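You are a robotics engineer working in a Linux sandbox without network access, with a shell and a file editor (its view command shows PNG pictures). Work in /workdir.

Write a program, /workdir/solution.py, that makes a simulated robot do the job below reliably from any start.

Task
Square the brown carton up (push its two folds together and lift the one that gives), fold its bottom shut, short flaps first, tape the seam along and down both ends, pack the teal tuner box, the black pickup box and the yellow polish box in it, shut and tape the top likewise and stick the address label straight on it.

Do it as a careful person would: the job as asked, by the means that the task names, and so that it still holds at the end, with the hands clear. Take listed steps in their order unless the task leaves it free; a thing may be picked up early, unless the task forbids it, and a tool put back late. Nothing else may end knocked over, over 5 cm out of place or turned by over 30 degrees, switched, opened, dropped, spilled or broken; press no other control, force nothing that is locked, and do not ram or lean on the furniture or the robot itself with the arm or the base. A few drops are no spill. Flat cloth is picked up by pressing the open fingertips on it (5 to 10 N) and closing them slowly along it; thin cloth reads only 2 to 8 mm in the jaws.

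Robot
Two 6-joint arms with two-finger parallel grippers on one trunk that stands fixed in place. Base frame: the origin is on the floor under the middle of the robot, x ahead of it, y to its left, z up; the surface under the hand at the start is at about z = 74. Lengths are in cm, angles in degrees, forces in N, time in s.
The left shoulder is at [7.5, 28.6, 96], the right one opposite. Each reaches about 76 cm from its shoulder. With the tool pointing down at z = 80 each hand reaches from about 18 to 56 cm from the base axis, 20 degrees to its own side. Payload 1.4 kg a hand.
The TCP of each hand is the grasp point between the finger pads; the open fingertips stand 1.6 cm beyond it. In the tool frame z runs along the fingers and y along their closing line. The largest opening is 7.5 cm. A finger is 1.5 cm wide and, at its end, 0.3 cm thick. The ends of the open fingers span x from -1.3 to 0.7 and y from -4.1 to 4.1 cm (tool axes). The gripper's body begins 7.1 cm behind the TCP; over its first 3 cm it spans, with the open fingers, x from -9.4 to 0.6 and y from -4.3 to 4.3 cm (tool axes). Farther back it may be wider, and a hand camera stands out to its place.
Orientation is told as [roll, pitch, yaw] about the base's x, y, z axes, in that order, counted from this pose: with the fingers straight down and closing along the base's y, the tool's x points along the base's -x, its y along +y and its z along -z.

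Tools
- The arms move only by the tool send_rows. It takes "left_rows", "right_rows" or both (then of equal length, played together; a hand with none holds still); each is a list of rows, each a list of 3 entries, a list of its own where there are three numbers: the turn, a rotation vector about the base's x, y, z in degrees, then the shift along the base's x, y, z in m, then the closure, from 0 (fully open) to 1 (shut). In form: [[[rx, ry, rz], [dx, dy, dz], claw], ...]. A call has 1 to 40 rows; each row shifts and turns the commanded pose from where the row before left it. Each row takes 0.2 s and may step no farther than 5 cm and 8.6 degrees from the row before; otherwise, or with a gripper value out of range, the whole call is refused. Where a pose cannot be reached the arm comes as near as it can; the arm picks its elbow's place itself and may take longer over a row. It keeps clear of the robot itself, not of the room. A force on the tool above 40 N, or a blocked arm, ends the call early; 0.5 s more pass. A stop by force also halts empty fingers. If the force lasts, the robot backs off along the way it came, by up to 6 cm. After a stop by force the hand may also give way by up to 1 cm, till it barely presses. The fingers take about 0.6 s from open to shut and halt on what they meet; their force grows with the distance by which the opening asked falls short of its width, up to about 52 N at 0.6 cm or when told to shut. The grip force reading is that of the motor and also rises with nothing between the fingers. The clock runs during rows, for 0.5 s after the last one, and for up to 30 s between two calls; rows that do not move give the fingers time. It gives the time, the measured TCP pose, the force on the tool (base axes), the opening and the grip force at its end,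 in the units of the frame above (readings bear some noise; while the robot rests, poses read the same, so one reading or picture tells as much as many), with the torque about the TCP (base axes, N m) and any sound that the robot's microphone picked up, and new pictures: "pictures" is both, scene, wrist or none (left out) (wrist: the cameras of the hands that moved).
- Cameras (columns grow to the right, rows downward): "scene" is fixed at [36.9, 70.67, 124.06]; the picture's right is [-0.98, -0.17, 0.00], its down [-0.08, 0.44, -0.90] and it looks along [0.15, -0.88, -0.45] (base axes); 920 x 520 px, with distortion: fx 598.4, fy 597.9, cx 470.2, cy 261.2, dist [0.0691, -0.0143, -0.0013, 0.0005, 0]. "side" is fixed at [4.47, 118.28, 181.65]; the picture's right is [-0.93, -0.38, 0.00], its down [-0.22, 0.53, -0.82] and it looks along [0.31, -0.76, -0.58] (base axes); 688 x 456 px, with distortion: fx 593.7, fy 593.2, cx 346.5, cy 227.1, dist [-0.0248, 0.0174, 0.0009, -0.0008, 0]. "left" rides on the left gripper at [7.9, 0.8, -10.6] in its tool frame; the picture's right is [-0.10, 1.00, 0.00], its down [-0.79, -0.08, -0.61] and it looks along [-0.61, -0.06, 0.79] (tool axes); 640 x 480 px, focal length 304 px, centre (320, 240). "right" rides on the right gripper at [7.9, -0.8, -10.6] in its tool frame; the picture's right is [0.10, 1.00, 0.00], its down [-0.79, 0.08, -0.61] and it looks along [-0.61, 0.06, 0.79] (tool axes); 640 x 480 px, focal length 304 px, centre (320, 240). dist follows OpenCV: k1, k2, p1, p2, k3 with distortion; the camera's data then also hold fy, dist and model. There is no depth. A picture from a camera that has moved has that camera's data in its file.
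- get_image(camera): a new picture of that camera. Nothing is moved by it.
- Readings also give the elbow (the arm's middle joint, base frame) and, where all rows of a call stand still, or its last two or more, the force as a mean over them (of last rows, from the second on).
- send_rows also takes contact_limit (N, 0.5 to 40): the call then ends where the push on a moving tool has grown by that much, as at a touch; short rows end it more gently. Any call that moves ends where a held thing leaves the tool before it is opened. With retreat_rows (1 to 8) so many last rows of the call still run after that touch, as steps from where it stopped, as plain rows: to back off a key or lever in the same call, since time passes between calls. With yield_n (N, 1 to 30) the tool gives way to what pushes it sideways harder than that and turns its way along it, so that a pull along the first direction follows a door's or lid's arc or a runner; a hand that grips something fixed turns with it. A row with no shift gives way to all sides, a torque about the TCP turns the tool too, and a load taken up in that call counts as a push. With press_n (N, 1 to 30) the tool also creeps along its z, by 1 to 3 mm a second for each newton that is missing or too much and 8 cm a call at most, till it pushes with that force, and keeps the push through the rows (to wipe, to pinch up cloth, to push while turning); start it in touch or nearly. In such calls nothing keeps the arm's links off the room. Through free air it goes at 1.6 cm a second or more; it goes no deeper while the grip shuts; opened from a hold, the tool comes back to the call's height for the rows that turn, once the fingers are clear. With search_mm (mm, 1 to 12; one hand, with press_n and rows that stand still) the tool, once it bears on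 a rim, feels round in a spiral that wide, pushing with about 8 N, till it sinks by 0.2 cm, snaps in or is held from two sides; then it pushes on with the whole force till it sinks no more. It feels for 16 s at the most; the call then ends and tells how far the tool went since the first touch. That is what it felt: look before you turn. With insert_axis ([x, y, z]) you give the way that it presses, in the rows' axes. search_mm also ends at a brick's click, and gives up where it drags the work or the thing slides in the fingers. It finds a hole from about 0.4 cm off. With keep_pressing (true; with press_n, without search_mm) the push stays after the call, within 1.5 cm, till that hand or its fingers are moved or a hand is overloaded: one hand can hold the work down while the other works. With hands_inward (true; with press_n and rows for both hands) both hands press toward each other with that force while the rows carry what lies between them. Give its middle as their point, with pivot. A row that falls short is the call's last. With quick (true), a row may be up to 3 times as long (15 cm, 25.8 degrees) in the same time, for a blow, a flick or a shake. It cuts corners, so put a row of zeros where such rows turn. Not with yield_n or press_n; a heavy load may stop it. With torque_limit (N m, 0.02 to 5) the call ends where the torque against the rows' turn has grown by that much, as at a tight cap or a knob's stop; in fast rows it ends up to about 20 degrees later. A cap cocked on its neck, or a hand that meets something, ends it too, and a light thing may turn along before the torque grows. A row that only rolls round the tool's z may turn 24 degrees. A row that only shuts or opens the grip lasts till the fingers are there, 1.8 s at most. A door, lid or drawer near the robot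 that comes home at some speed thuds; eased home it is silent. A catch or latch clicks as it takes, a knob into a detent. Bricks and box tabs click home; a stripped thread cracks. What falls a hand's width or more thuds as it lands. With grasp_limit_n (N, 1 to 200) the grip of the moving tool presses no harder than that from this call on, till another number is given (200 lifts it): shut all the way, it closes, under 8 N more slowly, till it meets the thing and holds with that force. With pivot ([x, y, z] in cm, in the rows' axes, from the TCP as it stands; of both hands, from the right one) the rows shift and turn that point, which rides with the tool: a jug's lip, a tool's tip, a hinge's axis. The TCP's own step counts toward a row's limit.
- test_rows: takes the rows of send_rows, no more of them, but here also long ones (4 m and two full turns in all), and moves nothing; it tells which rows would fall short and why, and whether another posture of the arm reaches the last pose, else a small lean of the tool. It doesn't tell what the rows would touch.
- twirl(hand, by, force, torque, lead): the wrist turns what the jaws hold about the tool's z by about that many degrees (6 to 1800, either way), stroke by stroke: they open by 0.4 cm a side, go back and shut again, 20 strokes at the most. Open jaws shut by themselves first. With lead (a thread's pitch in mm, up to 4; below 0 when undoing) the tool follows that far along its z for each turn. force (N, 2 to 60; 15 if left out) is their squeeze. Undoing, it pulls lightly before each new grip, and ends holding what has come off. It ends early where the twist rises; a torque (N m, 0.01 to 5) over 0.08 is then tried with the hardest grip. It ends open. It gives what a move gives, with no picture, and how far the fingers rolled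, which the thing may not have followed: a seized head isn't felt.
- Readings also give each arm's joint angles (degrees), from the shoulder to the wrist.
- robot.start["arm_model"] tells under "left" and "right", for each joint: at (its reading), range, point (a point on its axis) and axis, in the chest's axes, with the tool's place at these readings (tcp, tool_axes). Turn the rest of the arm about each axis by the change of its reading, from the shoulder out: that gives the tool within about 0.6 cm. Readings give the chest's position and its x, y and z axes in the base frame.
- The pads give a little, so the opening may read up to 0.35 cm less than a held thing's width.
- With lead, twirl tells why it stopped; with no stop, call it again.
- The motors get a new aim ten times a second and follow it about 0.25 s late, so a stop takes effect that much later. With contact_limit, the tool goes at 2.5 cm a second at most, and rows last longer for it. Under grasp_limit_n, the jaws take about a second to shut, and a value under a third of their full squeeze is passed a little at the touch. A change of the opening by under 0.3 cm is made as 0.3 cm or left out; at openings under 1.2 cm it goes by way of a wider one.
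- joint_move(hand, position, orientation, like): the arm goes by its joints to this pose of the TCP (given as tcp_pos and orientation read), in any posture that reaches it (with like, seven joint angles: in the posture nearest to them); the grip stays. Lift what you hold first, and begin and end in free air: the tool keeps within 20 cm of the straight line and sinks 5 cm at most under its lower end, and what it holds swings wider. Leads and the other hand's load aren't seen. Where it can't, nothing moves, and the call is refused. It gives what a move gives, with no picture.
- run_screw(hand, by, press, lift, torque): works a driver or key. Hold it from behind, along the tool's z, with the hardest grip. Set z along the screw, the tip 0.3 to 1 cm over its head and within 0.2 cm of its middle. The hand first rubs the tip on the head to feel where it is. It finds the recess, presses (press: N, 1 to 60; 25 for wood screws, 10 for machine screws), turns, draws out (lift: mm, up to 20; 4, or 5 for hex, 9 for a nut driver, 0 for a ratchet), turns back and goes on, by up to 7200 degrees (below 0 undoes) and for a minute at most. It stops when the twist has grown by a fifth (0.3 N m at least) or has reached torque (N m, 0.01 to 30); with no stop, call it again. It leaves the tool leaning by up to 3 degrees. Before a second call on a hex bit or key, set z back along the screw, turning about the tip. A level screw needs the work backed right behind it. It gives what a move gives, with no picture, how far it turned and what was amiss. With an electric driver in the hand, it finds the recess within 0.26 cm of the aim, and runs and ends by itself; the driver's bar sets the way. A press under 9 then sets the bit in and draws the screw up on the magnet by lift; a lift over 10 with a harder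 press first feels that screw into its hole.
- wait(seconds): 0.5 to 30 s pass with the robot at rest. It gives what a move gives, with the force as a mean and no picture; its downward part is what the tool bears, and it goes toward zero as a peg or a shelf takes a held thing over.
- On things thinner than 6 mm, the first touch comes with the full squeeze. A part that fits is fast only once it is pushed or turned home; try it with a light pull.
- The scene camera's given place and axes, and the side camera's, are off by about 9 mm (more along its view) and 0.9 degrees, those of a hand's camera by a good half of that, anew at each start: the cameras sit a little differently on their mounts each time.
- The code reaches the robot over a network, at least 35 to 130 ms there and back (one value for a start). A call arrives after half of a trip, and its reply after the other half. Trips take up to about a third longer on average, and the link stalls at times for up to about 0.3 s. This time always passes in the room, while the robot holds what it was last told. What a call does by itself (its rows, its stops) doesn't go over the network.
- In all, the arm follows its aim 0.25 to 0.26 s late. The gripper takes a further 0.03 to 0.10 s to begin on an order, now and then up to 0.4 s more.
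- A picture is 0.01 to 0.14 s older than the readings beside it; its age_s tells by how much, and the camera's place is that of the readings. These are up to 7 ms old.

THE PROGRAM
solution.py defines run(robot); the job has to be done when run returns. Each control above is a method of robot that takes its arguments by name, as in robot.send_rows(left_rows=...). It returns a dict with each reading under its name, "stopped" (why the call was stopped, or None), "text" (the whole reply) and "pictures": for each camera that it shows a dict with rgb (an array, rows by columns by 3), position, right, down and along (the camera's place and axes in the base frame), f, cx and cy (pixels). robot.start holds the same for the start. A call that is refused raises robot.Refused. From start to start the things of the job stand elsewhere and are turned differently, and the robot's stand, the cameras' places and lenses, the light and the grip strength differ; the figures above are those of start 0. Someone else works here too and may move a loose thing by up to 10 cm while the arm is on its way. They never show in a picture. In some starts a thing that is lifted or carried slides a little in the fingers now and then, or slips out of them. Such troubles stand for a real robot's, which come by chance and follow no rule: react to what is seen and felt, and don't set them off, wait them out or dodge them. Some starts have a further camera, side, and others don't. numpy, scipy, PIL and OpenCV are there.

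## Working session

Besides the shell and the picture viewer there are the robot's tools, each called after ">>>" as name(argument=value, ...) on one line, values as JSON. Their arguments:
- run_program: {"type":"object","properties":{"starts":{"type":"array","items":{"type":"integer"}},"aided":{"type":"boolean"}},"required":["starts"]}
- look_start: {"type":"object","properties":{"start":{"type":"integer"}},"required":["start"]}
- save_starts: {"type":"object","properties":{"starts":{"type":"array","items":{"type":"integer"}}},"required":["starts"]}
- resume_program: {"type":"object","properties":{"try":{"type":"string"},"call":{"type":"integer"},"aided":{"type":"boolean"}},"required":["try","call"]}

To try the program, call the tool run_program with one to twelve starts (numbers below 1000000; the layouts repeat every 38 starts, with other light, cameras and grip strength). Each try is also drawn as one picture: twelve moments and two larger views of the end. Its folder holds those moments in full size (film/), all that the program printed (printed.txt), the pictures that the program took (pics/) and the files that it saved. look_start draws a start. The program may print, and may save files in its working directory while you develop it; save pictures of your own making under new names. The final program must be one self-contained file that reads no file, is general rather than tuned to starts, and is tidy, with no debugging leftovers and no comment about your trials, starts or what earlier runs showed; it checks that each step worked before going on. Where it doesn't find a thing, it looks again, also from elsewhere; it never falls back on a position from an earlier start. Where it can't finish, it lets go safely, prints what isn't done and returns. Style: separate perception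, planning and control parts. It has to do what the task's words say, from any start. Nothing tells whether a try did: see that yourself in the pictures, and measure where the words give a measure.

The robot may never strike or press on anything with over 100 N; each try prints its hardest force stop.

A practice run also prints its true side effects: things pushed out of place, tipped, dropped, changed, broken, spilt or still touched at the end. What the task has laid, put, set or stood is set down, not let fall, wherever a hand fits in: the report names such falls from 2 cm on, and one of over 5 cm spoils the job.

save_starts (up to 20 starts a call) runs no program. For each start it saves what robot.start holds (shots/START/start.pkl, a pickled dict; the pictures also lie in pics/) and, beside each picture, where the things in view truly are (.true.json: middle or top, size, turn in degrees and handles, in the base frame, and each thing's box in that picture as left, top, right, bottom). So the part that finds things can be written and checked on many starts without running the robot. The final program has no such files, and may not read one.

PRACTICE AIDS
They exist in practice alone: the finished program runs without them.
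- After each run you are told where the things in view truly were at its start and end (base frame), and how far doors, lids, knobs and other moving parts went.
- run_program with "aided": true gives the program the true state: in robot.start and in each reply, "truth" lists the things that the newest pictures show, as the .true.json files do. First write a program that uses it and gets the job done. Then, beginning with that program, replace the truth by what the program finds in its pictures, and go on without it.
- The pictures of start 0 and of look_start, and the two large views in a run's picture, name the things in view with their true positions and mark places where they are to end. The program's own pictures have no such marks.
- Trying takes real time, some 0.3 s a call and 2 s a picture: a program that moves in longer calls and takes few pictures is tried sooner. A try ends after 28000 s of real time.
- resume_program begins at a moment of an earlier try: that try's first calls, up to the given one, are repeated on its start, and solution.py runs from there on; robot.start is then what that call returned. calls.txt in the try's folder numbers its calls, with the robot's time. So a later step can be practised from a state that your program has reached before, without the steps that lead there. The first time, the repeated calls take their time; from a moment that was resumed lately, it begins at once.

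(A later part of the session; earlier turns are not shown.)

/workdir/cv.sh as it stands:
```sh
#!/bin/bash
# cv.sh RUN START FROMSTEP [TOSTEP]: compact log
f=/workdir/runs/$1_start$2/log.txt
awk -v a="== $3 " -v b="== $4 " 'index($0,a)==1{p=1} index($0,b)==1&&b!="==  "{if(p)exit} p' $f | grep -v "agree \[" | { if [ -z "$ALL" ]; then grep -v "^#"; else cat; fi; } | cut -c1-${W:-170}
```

>>> run_program(starts=[135,142,123,129,121,92,98,99,100,101], aided=true)

```text
start 135: the program ran to its end; ended at 681 s after 376 calls; force stops 0; side effects: none; picture: runs/100_start135/film.png
truly, at the start (base frame, cm): brown carton middle [28.2, 2.7, 74.2], turned -83.0 degrees; teal tuner box middle [36.8, -33.7, 76.0], turned 84.0 degrees; brown carton inside top [23.8, 2.2, 82.3], turned -83.0 degrees; black pickup box middle [22.4, -34.4, 75.7], turned -83.0 degrees; yellow polish box middle [44.6, -28.1, 75.7], turned -83.0 degrees; address label middle [56.3, -40.8, 81.5], turned -64.0 degrees; brown carton left wall middle [27.8, 5.7, 74.8], turned to 2.0 degrees (shut 90.0, open 0.0); brown carton back wall middle [30.3, -13.1, 75.1], turned to 178.0 degrees (shut 90.0, open 0.0); brown carton front bottom flap middle [19.2, 1.6, 74.2], turned to 0.0 degrees (shut 90.0, open 0.0); brown carton left bottom flap middle [19.2, 4.6, 74.8], turned to 0.0 degrees (shut 90.0, open 0.0); brown carton back bottom flap middle [21.2, -14.3, 75.1], turned to 0.0 degrees (shut 90.0, open 0.0); brown carton front top flap middle [37.3, 3.9, 74.2], turned to 0.0 degrees (shut 90.0, open 0.0); brown carton left top flap middle [36.5, 6.8, 74.8], turned to 0.0 degrees (shut 90.0, open 0.0); brown carton right wall middle [30.7, -16.1, 74.5], turned to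 2.0 degrees (shut 90.0, open 0.0); brown carton back top flap middle [39.3, -12.0, 75.1], turned to 0.0 degrees (shut 90.0, open 0.0); brown carton right bottom flap middle [22.0, -17.2, 74.5], turned to -0.0 degrees (shut 90.0, open 0.0)
truly, at the end (base frame, cm): brown carton middle [34.5, 7.1, 87.1], turned -139.0 degrees; teal tuner box middle [36.8, -33.7, 76.0], turned 84.0 degrees; brown carton inside top [39.9, 0.9, 91.6], turned -139.0 degrees; yellow polish box middle [44.6, -28.1, 75.7], turned -83.0 degrees; address label middle [56.3, -40.8, 81.5], turned -64.0 degrees; red tape gun middle [34.2, 23.3, 76.9], turned 32.0 degrees; brown carton right wall middle [31.4, -6.4, 87.1], turned to 89.9 degrees (shut 90.0, open 0.0); grey bar magnet middle [27.5, 38.5, 74.4], turned -90.0 degrees; brown carton right bottom flap middle [34.5, -3.7, 91.8], turned to 90.0 degrees (shut 90.0, open 0.0); brown carton front bottom flap middle [37.2, 4.0, 92.2], turned to 90.1 degrees (shut 90.0, open 0.0); brown carton left bottom flap middle [45.3, 5.6, 91.8], turned to 90.0 degrees (shut 90.0, open 0.0); brown carton back bottom flap middle [42.6, -2.2, 92.2], turned to 90.3 degrees (shut 90.0, open 0.0); brown carton left wall middle [48.4, 8.2, 87.1], turned to 89.9 degrees (shut 90.0, open 0.0); brown carton back wall middle [45.2, -5.3, 87.1], turned to 90.1 degrees (shut 90.0, open 0.0); brown carton right top flap middle [31.4, -6.4, 78.4], turned to 0.1 degrees (shut 90.0, open 0.0); brown carton front top flap middle [34.6, 7.0, 78.0], turned to 2.0 degrees (shut 90.0, open 0.0)
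truly, parts that move: brown carton left wall turns from 90 (shut) to 0 (open) degrees: 2 at the start, 2 to 135.1 on the way, 89.9 at the end; brown carton back wall turns from 90 (shut) to 0 (open) degrees: 178 at the start, 45 to 178 on the way, 90.1 at the end; brown carton front bottom flap turns from 90 (shut) to 0 (open) degrees: 0 at the start, -1.5 to 90.3 on the way, 90.1 at the end; brown carton left bottom flap turns from 90 (shut) to 0 (open) degrees: 0 at the start, 0 to 94.4 on the way, 90 at the end; brown carton back bottom flap turns from 90 (shut) to 0 (open) degrees: 0 at the start, -2.1 to 90.3 on the way, 90.3 at the end; brown carton front top flap turns from 90 (shut) to 0 (open) degrees: 0 at the start, 0 to 2 on the way, 2 at the end; brown carton left top flap turns from 90 (shut) to 0 (open) degrees: 0 at the start, 0 to 0 on the way, 0 at the end; brown carton right wall turns from 90 (shut) to 0 (open) degrees: 2 at the start, 2 to 135.1 on the way, 89.9 at the end
trouble in tape the tape does not lie along the whole seam and down both ends

start 142: the program ran to its end; ended at 811 s after 394 calls; force stops 0; side effects: none; picture: runs/100_start142/film.png
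truly, at the start (base frame, cm): brown carton middle [37.8, 4.4, 74.2], turned -93.0 degrees; teal tuner box middle [34.6, -40.7, 76.0], turned 163.0 degrees; brown carton inside top [33.4, 4.6, 82.3], turned -93.0 degrees; black pickup box middle [31.8, -28.9, 75.7], turned -92.0 degrees; yellow polish box middle [45.7, -31.6, 75.7], turned -86.0 degrees; address label middle [55.2, -32.7, 81.5], turned -88.0 degrees; brown carton front bottom flap middle [28.7, 4.9, 74.2], turned to 0.0 degrees (shut 90.0, open 0.0); brown carton left bottom flap middle [29.3, 7.8, 74.8], turned to 0.0 degrees (shut 90.0, open 0.0); brown carton left wall middle [38.0, 7.4, 74.8], turned to 2.0 degrees (shut 90.0, open 0.0); brown carton back bottom flap middle [27.8, -11.1, 75.1], turned to 0.0 degrees (shut 90.0, open 0.0); brown carton back wall middle [37.0, -11.6, 75.1], turned to 178.0 degrees (shut 90.0, open 0.0); brown carton right bottom flap middle [28.1, -14.1, 74.5], turned to -0.0 degrees (shut 90.0, open 0.0); brown carton right wall middle [36.8, -14.6, 74.5], turned to 2.0 degrees (shut 90.0, open 0.0); brown carton left top flap middle [46.7, 6.9, 74.8], turned to 0.0 degrees (shut 90.0, open 0.0); brown carton front top flap middle [47.0, 3.8, 74.2], turned to 0.0 degrees (shut 90.0, open 0.0); brown carton back top flap middle [46.1, -12.1, 75.1], turned to 0.0 degrees (shut 90.0, open 0.0)
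truly, at the end (base frame, cm): brown carton middle [46.1, -5.1, 79.2], turned -137.0 degrees; teal tuner box middle [40.9, 6.8, 76.7], turned -140.0 degrees; brown carton inside top [40.5, 0.9, 74.8], turned -137.0 degrees; yellow polish box middle [45.2, 0.6, 80.0], turned 44.0 degrees; address label middle [38.4, 3.1, 84.5], turned -48.0 degrees; red tape gun middle [35.9, 26.0, 76.9], turned 4.0 degrees; grey bar magnet middle [27.5, 43.5, 74.4], turned -90.0 degrees; grey bar magnet middle [32.5, 43.5, 74.4], turned -90.0 degrees; wound coil middle [39.0, 43.0, 74.7], turned -90.0 degrees; brown carton right top flap middle [35.2, -4.0, 83.9], turned to 89.9 degrees (shut 90.0, open 0.0); wound coil middle [45.0, 43.0, 74.7], turned -90.0 degrees; brown carton right wall middle [32.3, -6.8, 79.2], turned to 89.3 degrees (shut 90.0, open 0.0); brown carton back top flap middle [37.5, 3.8, 84.3], turned to 90.1 degrees (shut 90.0, open 0.0); brown carton back wall middle [34.7, 6.7, 79.2], turned to 90.7 degrees (shut 90.0, open 0.0); brown carton left top flap middle [45.6, 5.7, 83.9], turned to 89.9 degrees (shut 90.0, open 0.0); brown carton front top flap middle [43.3, -2.1, 84.3], turned to 90.2 degrees (shut 90.0, open 0.0)
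truly, parts that move: brown carton front bottom flap turns from 90 (shut) to 0 (open) degrees: 0 at the start, -1.5 to 90.3 on the way, 90 at the end; brown carton left bottom flap turns from 90 (shut) to 0 (open) degrees: 0 at the start, 0 to 93.6 on the way, 89.7 at the end; brown carton left wall turns from 90 (shut) to 0 (open) degrees: 2 at the start, 2 to 135.1 on the way, 89.3 at the end; brown carton back bottom flap turns from 90 (shut) to 0 (open) degrees: 0 at the start, -2.1 to 90.3 on the way, 90 at the end; brown carton back wall turns from 90 (shut) to 0 (open) degrees: 178 at the start, 45 to 178 on the way, 90.7 at the end; brown carton right bottom flap turns from 90 (shut) to 0 (open) degrees: -0 at the start, -0 to 97.2 on the way, 89.8 at the end; brown carton right wall turns from 90 (shut) to 0 (open) degrees: 2 at the start, 2 to 135.1 on the way, 89.3 at the end; brown carton left top flap turns from 90 (shut) to 0 (open) degrees: 0 at the start, 0 to 91.9 on the way, 89.9 at the end
all done

start 123: the program ran to its end; ended at 947 s after 474 calls; force stops 0; side effects: none; picture: runs/100_start123/film.png
truly, at the start (base frame, cm): brown carton middle [40.3, -1.3, 74.2], turned -98.0 degrees; teal tuner box middle [37.2, -44.7, 76.0], turned -99.0 degrees; brown carton inside top [35.9, -0.8, 82.3], turned -98.0 degrees; black pickup box middle [27.2, -35.0, 75.7], turned -87.0 degrees; yellow polish box middle [52.9, -37.2, 75.7], turned -84.0 degrees; address label middle [60.6, -37.1, 81.5], turned -86.0 degrees; brown carton left bottom flap middle [32.0, 2.8, 74.8], turned to 0.0 degrees (shut 90.0, open 0.0); brown carton front bottom flap middle [31.2, -0.1, 74.2], turned to 0.0 degrees (shut 90.0,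 open 0.0); brown carton left wall middle [40.7, 1.6, 74.8], turned to 2.0 degrees (shut 90.0, open 0.0); brown carton back bottom flap middle [29.1, -16.0, 75.1], turned to 0.0 degrees (shut 90.0, open 0.0); brown carton right bottom flap middle [29.1, -19.0, 74.5], turned to -0.0 degrees (shut 90.0, open 0.0); brown carton back wall middle [38.2, -17.2, 75.1], turned to 178.0 degrees (shut 90.0, open 0.0); brown carton left top flap middle [49.4, 0.5, 74.8], turned to 0.0 degrees (shut 90.0, open 0.0); brown carton front top flap middle [49.3, -2.6, 74.2], turned to 0.0 degrees (shut 90.0, open 0.0); brown carton right wall middle [37.8, -20.2, 74.5], turned to 2.0 degrees (shut 90.0, open 0.0); red tape gun middle [43.9, 22.6, 76.9], turned 7.0 degrees
truly, at the end (base frame, cm): brown carton middle [48.6, -7.4, 79.2], turned -143.0 degrees; teal tuner box middle [44.9, 5.1, 76.7], turned 33.0 degrees; brown carton inside top [43.8, -0.9, 74.8], turned -143.0 degrees; black pickup box middle [48.4, -2.5, 76.4], turned 36.0 degrees; yellow polish box middle [53.0, -37.2, 75.7], turned -84.0 degrees; address label middle [60.6, -37.1, 81.5], turned -86.0 degrees; red tape gun middle [34.1, 21.4, 76.9], turned 38.0 degrees; brown carton right top flap middle [34.7, -7.6, 88.0], turned to -1.4 degrees (shut 90.0, open 0.0); grey bar magnet middle [32.5, 38.5, 74.4], turned -90.0 degrees; grey bar magnet middle [37.5, 38.5, 74.4], turned -90.0 degrees; brown carton back top flap middle [38.8, 5.7, 88.4], turned to -0.5 degrees (shut 90.0, open 0.0); wound coil middle [44.0, 38.0, 74.7], turned -90.0 degrees; brown carton front top flap middle [48.6, -7.4, 88.4], turned to 1.3 degrees (shut 90.0, open 0.0); brown carton right wall middle [34.8, -7.5, 79.2], turned to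 89.7 degrees (shut 90.0, open 0.0); wound coil middle [50.0, 38.0, 74.7], turned -90.0 degrees; green pickup base middle [31.3, 54.5, 76.2], turned -90.0 degrees
truly, parts that move: brown carton left bottom flap turns from 90 (shut) to 0 (open) degrees: 0 at the start, 0 to 93.2 on the way, 89.8 at the end; brown carton front bottom flap turns from 90 (shut) to 0 (open) degrees: 0 at the start, -1.4 to 90.3 on the way, 90.1 at the end; brown carton left wall turns from 90 (shut) to 0 (open) degrees: 2 at the start, 2 to 135.1 on the way, 89.7 at the end; brown carton back bottom flap turns from 90 (shut) to 0 (open) degrees: 0 at the start, -2.1 to 90.3 on the way, 90.1 at the end; brown carton right bottom flap turns from 90 (shut) to 0 (open) degrees: -0 at the start, -0 to 101.4 on the way, 89.8 at the end; brown carton back wall turns from 90 (shut) to 0 (open) degrees: 178 at the start, 45 to 178 on the way, 90.3 at the end; brown carton left top flap turns from 90 (shut) to 0 (open) degrees: 0 at the start, 0 to 4.2 on the way, 1.1 at the end; brown carton front top flap turns from 90 (shut) to 0 (open) degrees: 0 at the start, 0 to 3.5 on the way, 1.3 at the end
trouble in pack the hand has no room to take the yellow polish box

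start 129: the program ran to its end; ended at 796 s after 389 calls; force stops 0; side effects: none; picture: runs/100_start129/film.png
truly, at the start (base frame, cm): brown carton middle [46.5, 10.5, 74.2], turned -90.0 degrees; teal tuner box middle [43.0, -27.0, 76.0], turned -90.0 degrees; brown carton inside top [42.0, 10.5, 82.3], turned -90.0 degrees; black pickup box middle [31.9, -25.3, 75.7], turned -70.0 degrees; yellow polish box middle [50.3, -24.7, 75.7], turned 83.0 degrees; address label middle [63.5, -28.0, 81.5], turned -90.0 degrees; brown carton back bottom flap middle [37.4, -5.5, 75.1], turned to 0.0 degrees (shut 90.0, open 0.0); brown carton left bottom flap middle [37.8, 13.5, 74.8], turned to 0.0 degrees (shut 90.0, open 0.0); brown carton front bottom flap middle [37.4, 10.5, 74.2], turned to 0.0 degrees (shut 90.0, open 0.0); brown carton back wall middle [46.5, -5.5, 75.1], turned to 178.0 degrees (shut 90.0, open 0.0); brown carton left wall middle [46.5, 13.5, 74.8], turned to 2.0 degrees (shut 90.0, open 0.0); brown carton back top flap middle [55.6, -5.5, 75.1], turned to 0.0 degrees (shut 90.0, open 0.0); brown carton left top flap middle [55.2, 13.5, 74.8], turned to 0.0 degrees (shut 90.0, open 0.0); brown carton front top flap middle [55.6, 10.5, 74.2], turned to 0.0 degrees (shut 90.0, open 0.0); red tape gun middle [48.9, 32.2, 76.9], turned 5.0 degrees; label feeder middle [66.1, -28.0, 77.7], turned -90.0 degrees
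truly, at the end (base frame, cm): brown carton middle [48.3, -7.3, 79.2], turned -145.0 degrees; teal tuner box middle [43.2, 3.9, 76.7], turned -147.0 degrees; brown carton inside top [43.6, -0.6, 74.8], turned -145.0 degrees; black pickup box middle [48.6, -2.7, 76.4], turned -146.0 degrees; yellow polish box middle [48.9, -1.2, 79.9], turned 37.0 degrees; address label middle [41.3, 2.2, 84.5], turned -56.0 degrees; red tape gun middle [48.6, 31.9, 76.9], turned 4.0 degrees; grey bar magnet middle [37.5, 48.5, 74.4], turned -90.0 degrees; brown carton right top flap middle [37.6, -4.7, 83.9], turned to 89.9 degrees (shut 90.0, open 0.0); brown carton right wall middle [34.3, -7.1, 79.2], turned to 89.2 degrees (shut 90.0, open 0.0); grey bar magnet middle [42.5, 48.5, 74.4], turned -90.0 degrees; brown carton back wall middle [38.7, 6.0, 79.2], turned to 90.8 degrees (shut 90.0, open 0.0); brown carton back top flap middle [41.0, 2.7, 84.3], turned to 90.2 degrees (shut 90.0, open 0.0); brown carton front top flap middle [45.9, -3.9, 84.3], turned to 90.2 degrees (shut 90.0, open 0.0); wound coil middle [49.0, 48.0, 74.7], turned -90.0 degrees; brown carton left top flap middle [49.3, 3.4, 83.9], turned to 89.9 degrees (shut 90.0, open 0.0)
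truly, parts that move: brown carton back bottom flap turns from 90 (shut) to 0 (open) degrees: 0 at the start, -2.1 to 90.3 on the way, 90 at the end; brown carton left bottom flap turns from 90 (shut) to 0 (open) degrees: 0 at the start, 0 to 94.9 on the way, 89.7 at the end; brown carton front bottom flap turns from 90 (shut) to 0 (open) degrees: 0 at the start, -1.5 to 90.3 on the way, 90 at the end; brown carton back wall turns from 90 (shut) to 0 (open) degrees: 178 at the start, 45 to 178 on the way, 90.8 at the end; brown carton left wall turns from 90 (shut) to 0 (open) degrees: 2 at the start, 2 to 135.1 on the way, 89.2 at the end; brown carton back top flap turns from 90 (shut) to 0 (open) degrees: 0 at the start, -2.4 to 90.3 on the way, 90.2 at the end; brown carton left top flap turns from 90 (shut) to 0 (open) degrees: 0 at the start, 0 to 93.5 on the way, 89.9 at the end; brown carton front top flap turns from 90 (shut) to 0 (open) degrees: 0 at the start, 0 to 90.3 on the way, 90.2 at the end
all done

start 121: the program ran to its end; ended at 789 s after 378 calls; force stops 0; side effects: none; picture: runs/100_start121/film.png
truly, at the start (base frame, cm): brown carton middle [46.5, 0.5, 74.2], turned -90.0 degrees; teal tuner box middle [48.5, -44.8, 76.0], turned -158.0 degrees; brown carton inside top [42.0, 0.5, 82.3], turned -90.0 degrees; black pickup box middle [34.5, -37.0, 75.7], turned -90.0 degrees; yellow polish box middle [51.9, -32.3, 75.7], turned 82.0 degrees; address label middle [63.5, -38.0, 81.5], turned -90.0 degrees; brown carton left bottom flap middle [37.8, 3.5, 74.8], turned to 0.0 degrees (shut 90.0, open 0.0); brown carton front bottom flap middle [37.4, 0.5, 74.2], turned to 0.0 degrees (shut 90.0, open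 0.0); brown carton left wall middle [46.5, 3.5, 74.8], turned to 2.0 degrees (shut 90.0, open 0.0); brown carton back bottom flap middle [37.4, -15.5, 75.1], turned to 0.0 degrees (shut 90.0, open 0.0); brown carton back wall middle [46.5, -15.5, 75.1], turned to 178.0 degrees (shut 90.0, open 0.0); brown carton left top flap middle [55.2, 3.5, 74.8], turned to 0.0 degrees (shut 90.0, open 0.0); brown carton front top flap middle [55.6, 0.5, 74.2], turned to 0.0 degrees (shut 90.0, open 0.0); red tape gun middle [48.9, 22.2, 76.9], turned 5.0 degrees; brown carton back top flap middle [55.6, -15.5, 75.1], turned to 0.0 degrees (shut 90.0, open 0.0); grey bar magnet middle [37.5, 38.5, 74.4], turned -90.0 degrees
truly, at the end (base frame, cm): brown carton middle [48.1, -7.9, 79.2], turned -145.0 degrees; teal tuner box middle [44.7, 4.5, 76.7], turned -148.0 degrees; brown carton inside top [43.4, -1.1, 74.8], turned -145.0 degrees; black pickup box middle [48.0, -3.0, 76.4], turned -145.0 degrees; yellow polish box middle [49.0, -1.9, 79.9], turned -144.0 degrees; address label middle [41.4, 1.4, 84.5], turned -56.0 degrees; grey bar magnet middle [37.5, 38.5, 74.4], turned -90.0 degrees; grey bar magnet middle [42.5, 38.5, 74.4], turned -90.0 degrees; brown carton right top flap middle [37.4, -5.2, 83.9], turned to 89.9 degrees (shut 90.0, open 0.0); brown carton right wall middle [34.1, -7.5, 79.2], turned to 89.2 degrees (shut 90.0, open 0.0); wound coil middle [49.0, 38.0, 74.7], turned -90.0 degrees; red tape gun middle [48.8, 22.3, 76.9], turned 6.0 degrees; brown carton back wall middle [38.6, 5.5, 79.2], turned to 90.8 degrees (shut 90.0, open 0.0); brown carton back top flap middle [40.9, 2.2, 84.3], turned to 90.1 degrees (shut 90.0, open 0.0); brown carton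 front top flap middle [45.7, -4.5, 84.3], turned to 90.2 degrees (shut 90.0, open 0.0); wound coil middle [55.0, 38.0, 74.7], turned -90.0 degrees
truly, parts that move: brown carton left bottom flap turns from 90 (shut) to 0 (open) degrees: 0 at the start, 0 to 93.7 on the way, 89.7 at the end; brown carton front bottom flap turns from 90 (shut) to 0 (open) degrees: 0 at the start, -1.4 to 90.3 on the way, 90 at the end; brown carton left wall turns from 90 (shut) to 0 (open) degrees: 2 at the start, 2 to 135.1 on the way, 89.2 at the end; brown carton back bottom flap turns from 90 (shut) to 0 (open) degrees: 0 at the start, -2.1 to 90.3 on the way, 90 at the end; brown carton back wall turns from 90 (shut) to 0 (open) degrees: 178 at the start, 45 to 178 on the way, 90.8 at the end; brown carton left top flap turns from 90 (shut) to 0 (open) degrees: 0 at the start, 0 to 93.2 on the way, 89.9 at the end; brown carton front top flap turns from 90 (shut) to 0 (open) degrees: 0 at the start, -0.2 to 90.3 on the way, 90.2 at the end; brown carton back top flap turns from 90 (shut) to 0 (open) degrees: 0 at the start, -2.7 to 90.3 on the way, 90.1 at the end
all done

start 92: the program ran to its end; ended at 810 s after 387 calls; force stops 0; side effects: none; picture: runs/100_start92/film.png
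truly, at the start (base frame, cm): brown carton middle [46.0, 3.7, 74.2], turned -88.0 degrees; teal tuner box middle [37.8, -32.1, 76.0], turned -91.0 degrees; brown carton inside top [41.6, 3.6, 82.3], turned -88.0 degrees; black pickup box middle [30.1, -34.4, 75.7], turned -82.0 degrees; yellow polish box middle [47.2, -32.1, 75.7], turned 19.0 degrees; address label middle [60.5, -32.8, 81.5], turned -85.0 degrees; brown carton left bottom flap middle [37.2, 6.4, 74.8], turned to 0.0 degrees (shut 90.0, open 0.0); brown carton front bottom flap middle [36.9, 3.4, 74.2], turned to 0.0 degrees (shut 90.0, open 0.0); brown carton right bottom flap middle [37.8, -15.6, 74.5], turned to -0.0 degrees (shut 90.0, open 0.0); brown carton back bottom flap middle [37.4, -12.6, 75.1], turned to 0.0 degrees (shut 90.0, open 0.0); brown carton left wall middle [45.9, 6.7, 74.8], turned to 2.0 degrees (shut 90.0, open 0.0); brown carton back wall middle [46.5, -12.3, 75.1], turned to 178.0 degrees (shut 90.0, open 0.0); brown carton left top flap middle [54.7, 7.0, 74.8], turned to 0.0 degrees (shut 90.0, open 0.0); brown carton back top flap middle [55.6, -12.0, 75.1], turned to 0.0 degrees (shut 90.0, open 0.0); brown carton front top flap middle [55.1, 4.0, 74.2], turned to 0.0 degrees (shut 90.0, open 0.0); red tape gun middle [43.9, 27.1, 76.9], turned -2.0 degrees
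truly, at the end (base frame, cm): brown carton middle [48.2, -7.2, 79.2], turned -144.0 degrees; teal tuner box middle [44.2, 5.1, 76.7], turned -146.0 degrees; brown carton inside top [43.4, -0.7, 74.8], turned -144.0 degrees; black pickup box middle [48.5, -2.4, 76.4], turned 38.0 degrees; yellow polish box middle [48.5, -1.2, 79.9], turned 37.0 degrees; address label middle [41.4, 1.6, 84.5], turned -55.0 degrees; grey bar magnet middle [32.5, 43.5, 74.4], turned -90.0 degrees; red tape gun middle [43.8, 26.7, 76.9], turned -2.0 degrees; grey bar magnet middle [37.5, 43.5, 74.4], turned -90.0 degrees; wound coil middle [44.0, 43.0, 74.7], turned -90.0 degrees; brown carton right top flap middle [37.6, -4.9, 83.9], turned to 89.9 degrees (shut 90.0, open 0.0); brown carton right wall middle [34.3, -7.3, 79.2], turned to 89.5 degrees (shut 90.0, open 0.0); brown carton back wall middle [38.4, 5.9, 79.2], turned to 90.5 degrees (shut 90.0, open 0.0); brown carton back top flap middle [40.8, 2.6, 84.3], turned to 90.1 degrees (shut 90.0, open 0.0); wound coil middle [50.0, 43.0, 74.7], turned -90.0 degrees; brown carton front top flap middle [45.8, -4.0, 84.3], turned to 90.2 degrees (shut 90.0, open 0.0)
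truly, parts that move: brown carton left bottom flap turns from 90 (shut) to 0 (open) degrees: 0 at the start, 0 to 94.4 on the way, 89.7 at the end; brown carton front bottom flap turns from 90 (shut) to 0 (open) degrees: 0 at the start, -1.5 to 90.3 on the way, 90 at the end; brown carton right bottom flap turns from 90 (shut) to 0 (open) degrees: -0 at the start, -0 to 99.9 on the way, 89.7 at the end; brown carton back bottom flap turns from 90 (shut) to 0 (open) degrees: 0 at the start, -2.2 to 90.3 on the way, 90 at the end; brown carton left wall turns from 90 (shut) to 0 (open) degrees: 2 at the start, 2 to 135.1 on the way, 89.5 at the end; brown carton back wall turns from 90 (shut) to 0 (open) degrees: 178 at the start, 45 to 178 on the way, 90.5 at the end; brown carton left top flap turns from 90 (shut) to 0 (open) degrees: 0 at the start, 0 to 95.5 on the way, 89.9 at the end; brown carton back top flap turns from 90 (shut) to 0 (open) degrees: 0 at the start, -3.2 to 90.3 on the way, 90.1 at the end
all done

start 98: the program ran to its end; ended at 774 s after 377 calls; force stops 0; side effects: none; picture: runs/100_start98/film.png
truly, at the start (base frame, cm): brown carton middle [46.5, 10.5, 74.2], turned -90.0 degrees; teal tuner box middle [43.0, -27.0, 76.0], turned -90.0 degrees; brown carton inside top [42.0, 10.5, 82.3], turned -90.0 degrees; black pickup box middle [31.5, -32.2, 75.7], turned 77.0 degrees; yellow polish box middle [51.7, -36.0, 75.7], turned 14.0 degrees; address label middle [63.5, -28.0, 81.5], turned -90.0 degrees; brown carton front bottom flap middle [37.4, 10.5, 74.2], turned to 0.0 degrees (shut 90.0, open 0.0); brown carton back bottom flap middle [37.4, -5.5, 75.1], turned to 0.0 degrees (shut 90.0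, open 0.0); brown carton left bottom flap middle [37.8, 13.5, 74.8], turned to 0.0 degrees (shut 90.0, open 0.0); brown carton right bottom flap middle [37.8, -8.5, 74.5], turned to -0.0 degrees (shut 90.0, open 0.0); brown carton right wall middle [46.5, -8.5, 74.5], turned to 2.0 degrees (shut 90.0, open 0.0); brown carton left wall middle [46.5, 13.5, 74.8], turned to 2.0 degrees (shut 90.0, open 0.0); brown carton back wall middle [46.5, -5.5, 75.1], turned to 178.0 degrees (shut 90.0, open 0.0); brown carton back top flap middle [55.6, -5.5, 75.1], turned to 0.0 degrees (shut 90.0, open 0.0); brown carton left top flap middle [55.2, 13.5, 74.8], turned to 0.0 degrees (shut 90.0, open 0.0); brown carton front top flap middle [55.6, 10.5, 74.2], turned to 0.0 degrees (shut 90.0, open 0.0)
truly, at the end (base frame, cm): brown carton middle [48.3, -6.9, 79.2], turned -145.0 degrees; teal tuner box middle [45.0, 5.4, 76.7], turned -149.0 degrees; brown carton inside top [43.6, -0.2, 74.8], turned -145.0 degrees; black pickup box middle [48.6, -2.2, 76.4], turned -146.0 degrees; yellow polish box middle [48.8, -1.0, 79.9], turned 36.0 degrees; address label middle [41.4, 2.3, 84.5], turned -55.0 degrees; red tape gun middle [48.7, 32.1, 76.9], turned 5.0 degrees; grey bar magnet middle [37.5, 48.5, 74.4], turned -90.0 degrees; brown carton right top flap middle [37.7, -4.4, 83.9], turned to 89.9 degrees (shut 90.0, open 0.0); brown carton right wall middle [34.4, -6.7, 79.2], turned to 89.1 degrees (shut 90.0, open 0.0); grey bar magnet middle [42.5, 48.5, 74.4], turned -90.0 degrees; brown carton back wall middle [38.7, 6.3, 79.2], turned to 90.9 degrees (shut 90.0, open 0.0); brown carton back top flap middle [41.1, 3.0, 84.3], turned to 90.1 degrees (shut 90.0, open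 0.0); brown carton front top flap middle [46.0, -3.6, 84.3], turned to 90.2 degrees (shut 90.0, open 0.0); wound coil middle [49.0, 48.0, 74.7], turned -90.0 degrees; brown carton left top flap middle [49.4, 3.7, 83.9], turned to 89.9 degrees (shut 90.0, open 0.0)
truly, parts that move: brown carton front bottom flap turns from 90 (shut) to 0 (open) degrees: 0 at the start, -1.5 to 90.3 on the way, 90 at the end; brown carton back bottom flap turns from 90 (shut) to 0 (open) degrees: 0 at the start, -2.2 to 90.3 on the way, 90 at the end; brown carton left bottom flap turns from 90 (shut) to 0 (open) degrees: 0 at the start, 0 to 93.2 on the way, 89.7 at the end; brown carton right bottom flap turns from 90 (shut) to 0 (open) degrees: -0 at the start, -0 to 100.4 on the way, 89.7 at the end; brown carton right wall turns from 90 (shut) to 0 (open) degrees: 2 at the start, 2 to 135.1 on the way, 89.1 at the end; brown carton left wall turns from 90 (shut) to 0 (open) degrees: 2 at the start, 2 to 135.1 on the way, 89.1 at the end; brown carton back wall turns from 90 (shut) to 0 (open) degrees: 178 at the start, 45 to 178 on the way, 90.9 at the end; brown carton back top flap turns from 90 (shut) to 0 (open) degrees: 0 at the start, -2.1 to 90.3 on the way, 90.1 at the end
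all done

start 99: the program ran to its end; ended at 805 s after 388 calls; force stops 0; side effects: none; picture: runs/100_start99/film.png
truly, at the start (base frame, cm): brown carton middle [48.6, 13.3, 74.2], turned -108.0 degrees; teal tuner box middle [45.4, -24.7, 76.0], turned 99.0 degrees; brown carton inside top [44.4, 14.7, 82.3], turned -108.0 degrees; black pickup box middle [36.3, -30.2, 75.7], turned 101.0 degrees; yellow polish box middle [55.9, -26.7, 75.7], turned 70.0 degrees; address label middle [66.4, -29.6, 81.5], turned -68.0 degrees; brown carton back bottom flap middle [35.0, 0.9, 75.1], turned to 0.0 degrees (shut 90.0, open 0.0); brown carton right bottom flap middle [34.5, -2.1, 74.5], turned to -0.0 degrees (shut 90.0, open 0.0); brown carton right wall middle [42.8, -4.8, 74.5], turned to 2.0 degrees (shut 90.0, open 0.0); brown carton front bottom flap middle [39.9, 16.1, 74.2], turned to 0.0 degrees (shut 90.0, open 0.0); brown carton left bottom flap middle [41.2, 18.9, 74.8], turned to 0.0 degrees (shut 90.0, open 0.0); brown carton back wall middle [43.7, -1.9, 75.1], turned to 178.0 degrees (shut 90.0, open 0.0); brown carton right top flap middle [51.1, -7.4, 74.5], turned to -0.0 degrees (shut 90.0, open 0.0); brown carton back top flap middle [52.4, -4.7, 75.1], turned to 0.0 degrees (shut 90.0, open 0.0); brown carton left wall middle [49.5, 16.2, 74.8], turned to 2.0 degrees (shut 90.0, open 0.0); brown carton front top flap middle [57.3, 10.5, 74.2], turned to 0.0 degrees (shut 90.0, open 0.0)
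truly, at the end (base frame, cm): brown carton middle [47.9, -7.2, 79.2], turned -144.0 degrees; teal tuner box middle [44.4, 5.2, 76.7], turned 33.0 degrees; brown carton inside top [43.2, -0.5, 74.8], turned -144.0 degrees; black pickup box middle [48.3, -2.6, 76.4], turned 35.0 degrees; yellow polish box middle [48.0, -1.3, 79.9], turned 36.0 degrees; address label middle [40.9, 2.0, 84.5], turned -55.0 degrees; grey bar magnet middle [37.5, 48.5, 74.4], turned -90.0 degrees; brown carton right top flap middle [37.3, -4.7, 83.9], turned to 89.7 degrees (shut 90.0, open 0.0); brown carton right wall middle [34.0, -7.1, 79.2], turned to 89.3 degrees (shut 90.0, open 0.0); red tape gun middle [50.9, 34.7, 76.9], turned 0.0 degrees; grey bar magnet middle [42.5, 48.5, 74.4], turned -90.0 degrees; brown carton back wall middle [38.3, 6.0, 79.2], turned to 90.7 degrees (shut 90.0, open 0.0); brown carton back top flap middle [40.6, 2.7, 84.3], turned to 90.0 degrees (shut 90.0, open 0.0); brown carton front top flap middle [45.6, -3.9, 84.3], turned to 89.9 degrees (shut 90.0, open 0.0); wound coil middle [49.0, 48.0, 74.7], turned -90.0 degrees; brown carton left top flap middle [48.9, 3.5, 83.9], turned to 89.7 degrees (shut 90.0, open 0.0)
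truly, parts that move: brown carton back bottom flap turns from 90 (shut) to 0 (open) degrees: 0 at the start, -2.1 to 90.3 on the way, 90 at the end; brown carton right bottom flap turns from 90 (shut) to 0 (open) degrees: -0 at the start, -0 to 100.8 on the way, 89.8 at the end; brown carton right wall turns from 90 (shut) to 0 (open) degrees: 2 at the start, 2 to 135.1 on the way, 89.3 at the end; brown carton front bottom flap turns from 90 (shut) to 0 (open) degrees: 0 at the start, -1.4 to 90.3 on the way, 90 at the end; brown carton left bottom flap turns from 90 (shut) to 0 (open) degrees: 0 at the start, 0 to 93.5 on the way, 89.7 at the end; brown carton back wall turns from 90 (shut) to 0 (open) degrees: 178 at the start, 45 to 178 on the way, 90.7 at the end; brown carton right top flap turns from 90 (shut) to 0 (open) degrees: -0 at the start, -0.7 to 97.1 on the way, 89.7 at the end; brown carton back top flap turns from 90 (shut) to 0 (open) degrees: 0 at the start, -3.4 to 90.3 on the way, 90 at the end
all done

start 100: the program ran to its end; ended at 834 s after 405 calls; force stops 0; side effects: none; picture: runs/100_start100/film.png
truly, at the start (base frame, cm): brown carton middle [42.1, 11.4, 74.2], turned -88.0 degrees; teal tuner box middle [42.4, -23.8, 76.0], turned -89.0 degrees; brown carton inside top [37.6, 11.3, 82.3], turned -88.0 degrees; black pickup box middle [32.7, -33.0, 75.7], turned -75.0 degrees; yellow polish box middle [51.8, -18.1, 75.7], turned -177.0 degrees; address label middle [58.0, -34.3, 81.5], turned -96.0 degrees; brown carton front bottom flap middle [32.9, 11.1, 74.2], turned to 0.0 degrees (shut 90.0, open 0.0); brown carton left bottom flap middle [33.2, 14.1, 74.8], turned to 0.0 degrees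 (shut 90.0, open 0.0); brown carton left wall middle [42.0, 14.4, 74.8], turned to 2.0 degrees (shut 90.0, open 0.0); brown carton back bottom flap middle [33.4, -4.9, 75.1], turned to 0.0 degrees (shut 90.0, open 0.0); brown carton back wall middle [42.6, -4.6, 75.1], turned to 178.0 degrees (shut 90.0, open 0.0); brown carton left top flap middle [50.7, 14.7, 74.8], turned to 0.0 degrees (shut 90.0, open 0.0); brown carton front top flap middle [51.2, 11.7, 74.2], turned to 0.0 degrees (shut 90.0, open 0.0); brown carton back top flap middle [51.7, -4.3, 75.1], turned to 0.0 degrees (shut 90.0, open 0.0); red tape gun middle [52.7, 34.2, 76.9], turned 4.0 degrees; leaflet middle [72.0, -2.2, 87.3], turned -95.0 degrees
truly, at the end (base frame, cm): brown carton middle [48.3, -7.8, 79.2], turned -143.0 degrees; teal tuner box middle [44.2, 4.3, 76.7], turned -145.0 degrees; brown carton inside top [43.3, -1.3, 74.8], turned -143.0 degrees; black pickup box middle [48.4, -3.1, 76.4], turned 36.0 degrees; yellow polish box middle [48.5, -1.5, 79.9], turned -142.0 degrees; address label middle [41.0, 1.2, 84.5], turned -53.0 degrees; brown carton right top flap middle [37.7, -5.6, 83.9], turned to 89.9 degrees (shut 90.0, open 0.0); grey bar magnet middle [37.5, 48.5, 74.4], turned -90.0 degrees; brown carton right wall middle [34.4, -8.1, 79.2], turned to 89.9 degrees (shut 90.0, open 0.0); grey bar magnet middle [42.5, 48.5, 74.4], turned -90.0 degrees; red tape gun middle [52.5, 34.3, 76.9], turned 5.0 degrees; brown carton back wall middle [38.3, 5.2, 79.2], turned to 90.1 degrees (shut 90.0, open 0.0); brown carton back top flap middle [40.8, 2.0, 84.3], turned to 90.1 degrees (shut 90.0, open 0.0); brown carton front top flap middle [45.8, -4.6, 84.3], turned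 to 90.2 degrees (shut 90.0, open 0.0); wound coil middle [49.0, 48.0, 74.7], turned -90.0 degrees; brown carton left top flap middle [48.9, 3.0, 83.9], turned to 89.9 degrees (shut 90.0, open 0.0)
truly, parts that move: brown carton front bottom flap turns from 90 (shut) to 0 (open) degrees: 0 at the start, -1.4 to 90.3 on the way, 90 at the end; brown carton left bottom flap turns from 90 (shut) to 0 (open) degrees: 0 at the start, 0 to 92.4 on the way, 89.7 at the end; brown carton left wall turns from 90 (shut) to 0 (open) degrees: 2 at the start, 2 to 135.1 on the way, 89.9 at the end; brown carton back bottom flap turns from 90 (shut) to 0 (open) degrees: 0 at the start, -2.1 to 90.3 on the way, 90 at the end; brown carton back wall turns from 90 (shut) to 0 (open) degrees: 178 at the start, 45 to 178 on the way, 90.1 at the end; brown carton left top flap turns from 90 (shut) to 0 (open) degrees: 0 at the start, 0 to 94.8 on the way, 89.9 at the end; brown carton front top flap turns from 90 (shut) to 0 (open) degrees: 0 at the start, -0.2 to 90.3 on the way, 90.2 at the end; brown carton back top flap turns from 90 (shut) to 0 (open) degrees: 0 at the start, -2.6 to 90.3 on the way, 90.1 at the end
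all done

start 101: the program ran to its end; ended at 930 s after 473 calls; force stops 0; side effects: none; picture: runs/100_start101/film.png
truly, at the start (base frame, cm): brown carton middle [41.5, 10.5, 74.2], turned -90.0 degrees; teal tuner box middle [38.0, -27.0, 76.0], turned -90.0 degrees; brown carton inside top [37.0, 10.5, 82.3], turned -90.0 degrees; black pickup box middle [28.5, -35.8, 75.7], turned 125.0 degrees; yellow polish box middle [49.0, -30.5, 75.7], turned 178.0 degrees; address label middle [58.5, -28.0, 81.5], turned -90.0 degrees; brown carton front bottom flap middle [32.4, 10.5, 74.2], turned to 0.0 degrees (shut 90.0, open 0.0); brown carton left bottom flap middle [32.8, 13.5, 74.8], turned to 0.0 degrees (shut 90.0, open 0.0); brown carton back bottom flap middle [32.4, -5.5, 75.1], turned to 0.0 degrees (shut 90.0, open 0.0); brown carton left wall middle [41.5, 13.5, 74.8], turned to 2.0 degrees (shut 90.0, open 0.0); brown carton back wall middle [41.5, -5.5, 75.1], turned to 178.0 degrees (shut 90.0, open 0.0); brown carton left top flap middle [50.2, 13.5, 74.8], turned to 0.0 degrees (shut 90.0, open 0.0); brown carton front top flap middle [50.6, 10.5, 74.2], turned to 0.0 degrees (shut 90.0, open 0.0); brown carton back top flap middle [50.6, -5.5, 75.1], turned to 0.0 degrees (shut 90.0, open 0.0); red tape gun middle [43.9, 32.2, 76.9], turned 5.0 degrees; label feeder middle [61.1, -28.0, 77.7], turned -90.0 degrees
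truly, at the end (base frame, cm): brown carton middle [48.3, -7.5, 79.2], turned -144.0 degrees; teal tuner box middle [44.3, 4.5, 76.7], turned -145.0 degrees; brown carton inside top [43.4, -1.0, 74.8], turned -144.0 degrees; black pickup box middle [49.3, -2.4, 76.4], turned -143.0 degrees; yellow polish box middle [48.7, -1.6, 79.9], turned -143.0 degrees; address label middle [42.4, 2.1, 84.5], turned -54.0 degrees; red tape gun middle [43.9, 32.2, 76.9], turned 5.0 degrees; grey bar magnet middle [32.5, 48.5, 74.4], turned -90.0 degrees; brown carton right top flap middle [37.5, -5.2, 83.9], turned to 89.9 degrees (shut 90.0, open 0.0); grey bar magnet middle [37.5, 48.5, 74.4], turned -90.0 degrees; brown carton right wall middle [34.3, -7.7, 79.2], turned to 89.1 degrees (shut 90.0, open 0.0); wound coil middle [44.0, 48.0, 74.7], turned -90.0 degrees; brown carton back top flap middle [40.8, 2.2, 84.3], turned to 90.2 degrees (shut 90.0, open 0.0); brown carton back wall middle [38.3, 5.5, 79.2], turned to 90.9 degrees (shut 90.0, open 0.0); brown carton front top flap middle [45.8, -4.3, 84.3], turned to 90.2 degrees (shut 90.0, open 0.0); wound coil middle [50.0, 48.0, 74.7], turned -90.0 degrees
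truly, parts that move: brown carton front bottom flap turns from 90 (shut) to 0 (open) degrees: 0 at the start, -1.5 to 90.3 on the way, 90 at the end; brown carton left bottom flap turns from 90 (shut) to 0 (open) degrees: 0 at the start, 0 to 94.3 on the way, 89.7 at the end; brown carton back bottom flap turns from 90 (shut) to 0 (open) degrees: 0 at the start, -2.1 to 90.3 on the way, 90 at the end; brown carton left wall turns from 90 (shut) to 0 (open) degrees: 2 at the start, 2 to 135.1 on the way, 89.1 at the end; brown carton back wall turns from 90 (shut) to 0 (open) degrees: 178 at the start, 45 to 178 on the way, 90.9 at the end; brown carton left top flap turns from 90 (shut) to 0 (open) degrees: 0 at the start, 0 to 93.9 on the way, 89.9 at the end; brown carton front top flap turns from 90 (shut) to 0 (open) degrees: 0 at the start, -0.7 to 90.3 on the way, 90.2 at the end; brown carton back top flap turns from 90 (shut) to 0 (open) degrees: 0 at the start, -3.2 to 90.3 on the way, 90.2 at the end
all done
```

```bash
cd /workdir; for f in runs/100_start*/log.txt; do echo $f; awk '/^==/{s=$2} /MISHAP|force|held thing/{print "  "s": "substr($0,1,200)}' $f; done
```

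```text
runs/100_start100/log.txt
runs/100_start101/log.txt
  tape: !  MISHAP the left or right arm was stopped ['tape:3108', 'tape:2828', 'g:3228', 'stroke:2807', 'move:2072', 'play:2046']
runs/100_start121/log.txt
runs/100_start123/log.txt
  pack: #217 t440 r [ 27.3 -36.2  80.5] F2 g4.0 w 89.7 stopped in row 4 (right hand): the held thing left the tool; the commanded pose is now the measured one stopped in row 4 (right hand): the held thing lef
  pack: !  MISHAP the hand has no room to take the yellow polish box ['pack:3129', 'pack:2879']
  pack: !  MISHAP the hand has no room to take the yellow polish box ['pack:3129', 'pack:2879']
  pack: !  MISHAP the hand has no room to take the yellow polish box ['pack:3129', 'pack:2879']
runs/100_start129/log.txt
runs/100_start135/log.txt
  tape: #189 t352 l [32.6 12.8 90.7] F1 g0.0 w 89.6 stopped in row 6 (left hand): the held thing left the tool; the commanded pose is now the measured one stopped in row 6 (left hand): the held thing left the
  tape: !  MISHAP there is no room to take the tape gun ['tape:3108', 'tape:2816', 'bring:2771', 'pick_up:2741', 'get_ready:2737']
  tape: !  MISHAP there is no room to take the tape gun ['tape:3103', 'get_ready:2737']
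  tape: !  MISHAP the tape does not lie along the whole seam and down both ends ['tape:3112']
runs/100_start142/log.txt
runs/100_start92/log.txt
runs/100_start98/log.txt
runs/100_start99/log.txt
```

```bash
cd /workdir && W=190 ./cv.sh 100 135 tape | head -150
```

```text
== tape from call 165 cpu 40 MB 293
   hold ease 1.76 lean 48
   SEEN [39.   0.4 87.2] 38.5 shear 0 [93 90 93 90] agree 0.23 views 1 cpu 0.47
   TRUE [39.   0.6 87.1] 38.0 up 180 wall 89.7 B [90, 90, 90, 90] T [0, 0, 1, 1]
   after hold_down [ 0.2 -0.   0.1] [ 0.2  0.1 -0. ]
   TRUE [39.   0.6 87.1] 38.0 up 180 wall 89.7 B [90, 90, 90, 90] T [0, 0, 1, 1]
   swing [36. 26.] 32 cpu 0.17
   note tape gun [35.4 24.2] 0 err [-0.3 -0.2] -0.1
   note tape gun [35.4 24.2] 0 err [-0.3 -0.2] 0.1
   note tape gun [33.3 23.3] 32 err [-0.4 -0.4] 0.0
   note tape gun [33.3 23.5] 33 err [-0.5 -0.1] 0.7
   note tape gun [33.3 23.3] 32 err [-0.4 -0.3] 0.2
   note tape gun [33.3 23.5] 33 err [-0.5 -0.1] 0.7
   slip [-0.1  0.  -0. ] 0.6 roller [-0.1  0.  -0.2]
   note tape gun [36.1 13.9] 40 err [-0.3 -0.1] 1.0
   note tape gun [36.1 13.8] 40 err [-0.2 -0.1] 1.3
   note tape gun [36.1 13.9] 40 err [-0.3 -0.1] 1.0
   note tape gun [33.6 18.2] 40 err [-1.   0.4] -0.0
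   note tape gun [34.2 17.6] 41 err [-0.3 -0.2] 0.8
   note tape gun [34.2 17.6] 41 err [-0.3 -0.3] 0.8
   note tape gun [34.2 17.6] 41 err [-0.3 -0.2] 0.8
   note tape gun [29.9 20.1] 41 err [-2.1  0.6] 0.8
   note tape gun [31.6 19.2] 41 err [-0.3 -0.3] 0.6
   note tape gun [31.6 19.4] 41 err [-0.3 -0.2] 0.7
   note tape gun [31.6 19.2] 41 err [-0.3 -0.3] 0.6
   note tape gun [36.6 19.2] 41 err [ 1.7 -0.4] 0.6
   note tape gun [34.7 19.5] 41 err [-0.2 -0.1] 0.8
   note tape gun [34.6 19.4] 40 err [-0.3 -0.3] -0.0
   note tape gun [34.7 19.5] 41 err [-0.2 -0.1] 0.8
   note tape gun [30.4 17. ] 41 err [-1.8 -0.3] 0.8
   note tape gun [31.8 17.2] 41 err [-0.3 -0.1] 0.8
   note tape gun [31.8 17.1] 40 err [-0.3 -0.3] 0.2
   note tape gun [31.8 17.2] 41 err [-0.3 -0.1] 0.8
   note tape gun [36.1 19.7] 41 err [0.6 0.3] 1.8
   note tape gun [35.3 19.3] 40 err [-0.2 -0.2] 1.2
   note tape gun [35.3 19.3] 40 err [-0.3 -0.1] 1.2
   note tape gun [35.3 19.3] 40 err [-0.2 -0.2] 1.2
   note tape gun [31.  16.8] 40 err [-1.5 -0.5] 0.2
   note tape gun [32.1 17. ] 40 err [-0.4 -0.2] 0.4
   note tape gun [32.3 17. ] 41 err [-0.3 -0.2] 0.5
   note tape gun [32.1 17. ] 40 err [-0.4 -0.2] 0.4
   note tape gun [34.6 21.3] 40 err [-0.5  0.4] 0.4
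   note tape gun [34.8 20.8] 41 err [-0.4 -0.1] 0.7
!  MISHAP there is no room to take the tape gun ['tape:3108', 'tape:2816', 'bring:2771', 'pick_up:2741', 'get_ready:2737']
   TRUE [39.3  0.3 87.1] 38.0 up 180 wall 89.6 B [89, 89, 83, 84] T [0, 0, 0, 2]
   SEEN [40.1  0.9 87.2] 41.4 shear 0 [87 84 51 54] agree 0.23 views 2 cpu 0.59
   TRUE [40.1  0.9 87.1] 41.0 up 180 wall 89.8 B [87, 87, 52, 52] T [0, 0, 1, 1]
   note tape gun [34.8 20.7] 40 err [-0.3 -0.3] 0.1
   note tape gun [34.8 20.8] 41 err [-0.4 -0.1] 0.7
   note tape gun [30.4 18.3] 41 err [-1.3 -0.2] 0.7
   note tape gun [31.5 18.3] 40 err [-0.2 -0.3] 0.4
   note tape gun [31.5 18.3] 41 err [-0.2 -0.2] 0.5
   note tape gun [31.5 18.3] 40 err [-0.2 -0.3] 0.4
   note tape gun [35.8 20.8] 40 err [-0.1  0.2] 0.4
   note tape gun [35.6 20.5] 41 err [-0.3 -0.1] 1.1
   note tape gun [35.6 20.4] 40 err [-0.3 -0.2] 0.4
   note tape gun [35.6 20.5] 41 err [-0.3 -0.1] 1.1
   note tape gun [31.3 18. ] 41 err [-1.6 -0.2] 1.1
   note tape gun [32.6 18. ] 41 err [-0.2 -0.2] 0.8
   note tape gun [32.5 18. ] 41 err [-0.4 -0.2] 1.1
   note tape gun [32.6 18. ] 41 err [-0.2 -0.2] 0.8
   note tape gun [36.9 20.5] 41 err [-0.1  0.3] 0.8
   note tape gun [36.7 20.1] 41 err [-0.3 -0. ] 1.1
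   note tape gun [36.8 20.2] 41 err [-0.3  0. ] 1.1
   note tape gun [36.7 20.1] 41 err [-0.3 -0. ] 1.1
   note tape gun [32.4 17.6] 41 err [-1.6 -0.2] 1.1
   note tape gun [33.6 17.5] 41 err [-0.3 -0.3] 0.5
   note tape gun [33.5 17.6] 41 err [-0.4 -0.3] 0.8
   note tape gun [33.6 17.5] 41 err [-0.3 -0.3] 0.5
   note tape gun [29.3 20. ] 41 err [-1.1  0.2] 0.5
   note tape gun [30.1 19.8] 41 err [-0.3 -0.1] 1.4
   swing [36. 26.] 32 cpu 0.13
   note tape gun [30.  19.6] 41 err [-0.4 -0.2] 1.1
   note tape gun [30.1 19.8] 41 err [-0.3 -0.1] 1.4
   note tape gun [33.3 23.3] 32 err [-0.2  0.1] 1.0
   note tape gun [33.1 23.1] 32 err [-0.5 -0. ] 0.7
!  MISHAP there is no room to take the tape gun ['tape:3103', 'get_ready:2737']
   TRUE [40.1  0.9 87.1] 41.0 up 180 wall 89.8 B [87, 87, 52, 52] T [0, 0, 1, 1]
   SEEN [40.1  0.9 87.2] 41.1 shear 0 [87 81 51 54] agree 0.22 views 2 cpu 0.62
   TRUE [40.1  0.9 87.1] 41.0 up 180 wall 89.8 B [87, 87, 52, 52] T [0, 0, 1, 1]
   hold ease 1.27 lean 48
   SEEN [39.9  0.7 87.2] 41.4 shear 0 [90 90 93 90] agree 0.23 views 1 cpu 0.29
   TRUE [40.1  0.9 87.1] 41.0 up 180 wall 89.9 B [90, 90, 90, 90] T [0, 0, 1, 1]
   after hold_down [0.2 0.1 0.3] [ 0.2  0.1 -0. ]
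   TRUE [40.1  0.9 87.1] 41.0 up 180 wall 89.9 B [90, 90, 90, 90] T [0, 0, 1, 1]
   note tape gun [33.1 22.9] 31 err [-0.4 -0.2] 0.1
   note tape gun [33.1 23.1] 32 err [-0.5 -0. ] 0.7
   slip [-0.  0. -0.] 0.6 roller [-0.   0.  -0.2]
   slip [0.4 0.  0. ] 3.5 roller [0.3 0.  1.2]
   stroke miss [ 0.8  0.2 -0. ] R [-0.5  0.1 -0.3] felt [7.  0.1 0.4]
   stroke miss [ 0.8  0.2 -0.5] R [-0.5  0.1 -0.2] felt [ 6.5 10.4  7.4]
   stroke miss [-0.2 -0.2  0.1] R [ 0.3 -0.  -0.1] felt [0.  2.4 1.2]
   stroke miss [ 0.   0.1 -0.2] R [ 0.3 -0.  -0.1] felt [-0.1 10.  -0.5]
   stroke miss [-0.1 -0.1 -0.1] R [ 0.3 -0.  -0.1] felt [ 0.5 13.1  1. ]
   stroke miss [ 0.8 -0.8 -0.2] R [-0.1 -0.3 -0.1] felt [ 1.9  2.7 -5.2]
   stroke miss [ 0.7 -0.9 -0.3] R [-0.1 -0.3 -0.1] felt [3.4 4.9 4.2]
   stroke miss [-0.6  0.2  0.5] R [-0.2 -0.2 -0.2] felt [-5.8  1.2  1.2]
   stroke miss [-0.6  0.2  0.5] R [-0.2 -0.2 -0.2] felt [-5.7  1.2  1.2]
   stroke miss [-0.1  0.3  0.2] R [-0.1 -0.2 -0.2] felt [-0.3 -1.1  0. ]
   note tape gun [33.3 23.3] 32 err [-0.9 -0.2] 0.0
   note tape gun [33.9 23.2] 32 err [-0.4 -0.2] 0.3
   SEEN [40.   1.1 87.2] 41.1 shear 0 [90 90 90 90] agree 0.22 views 2 cpu 0.59
   TRUE [39.9  1.1 87.1] 41.0 up 180 wall 89.9 B [90, 90, 90, 90] T [0, 0, 2, 0]
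   TAPE [0.71, 0.89, 1.06, 0.96, 0.95, 0.95, 0.0, -0.0, 0.0, 0.0, 0.0, 0.05, 0.33, 0.22, 0.16] views 6
!  MISHAP the tape does not lie along the whole seam and down both ends ['tape:3112']
   TRUE [39.9  1.1 87.1] 41.0 up 180 wall 89.9 B [90, 90, 90, 90] T [0, 0, 2, 0]
!! TROUBLE the tape does not lie along the whole seam and down both ends ['do:3051', 'tape:3112']
   TRUE [39.9  1.1 87.1] 41.0 up 180 wall 89.9 B [90, 90, 90, 90] T [0, 0, 2, 0]
```

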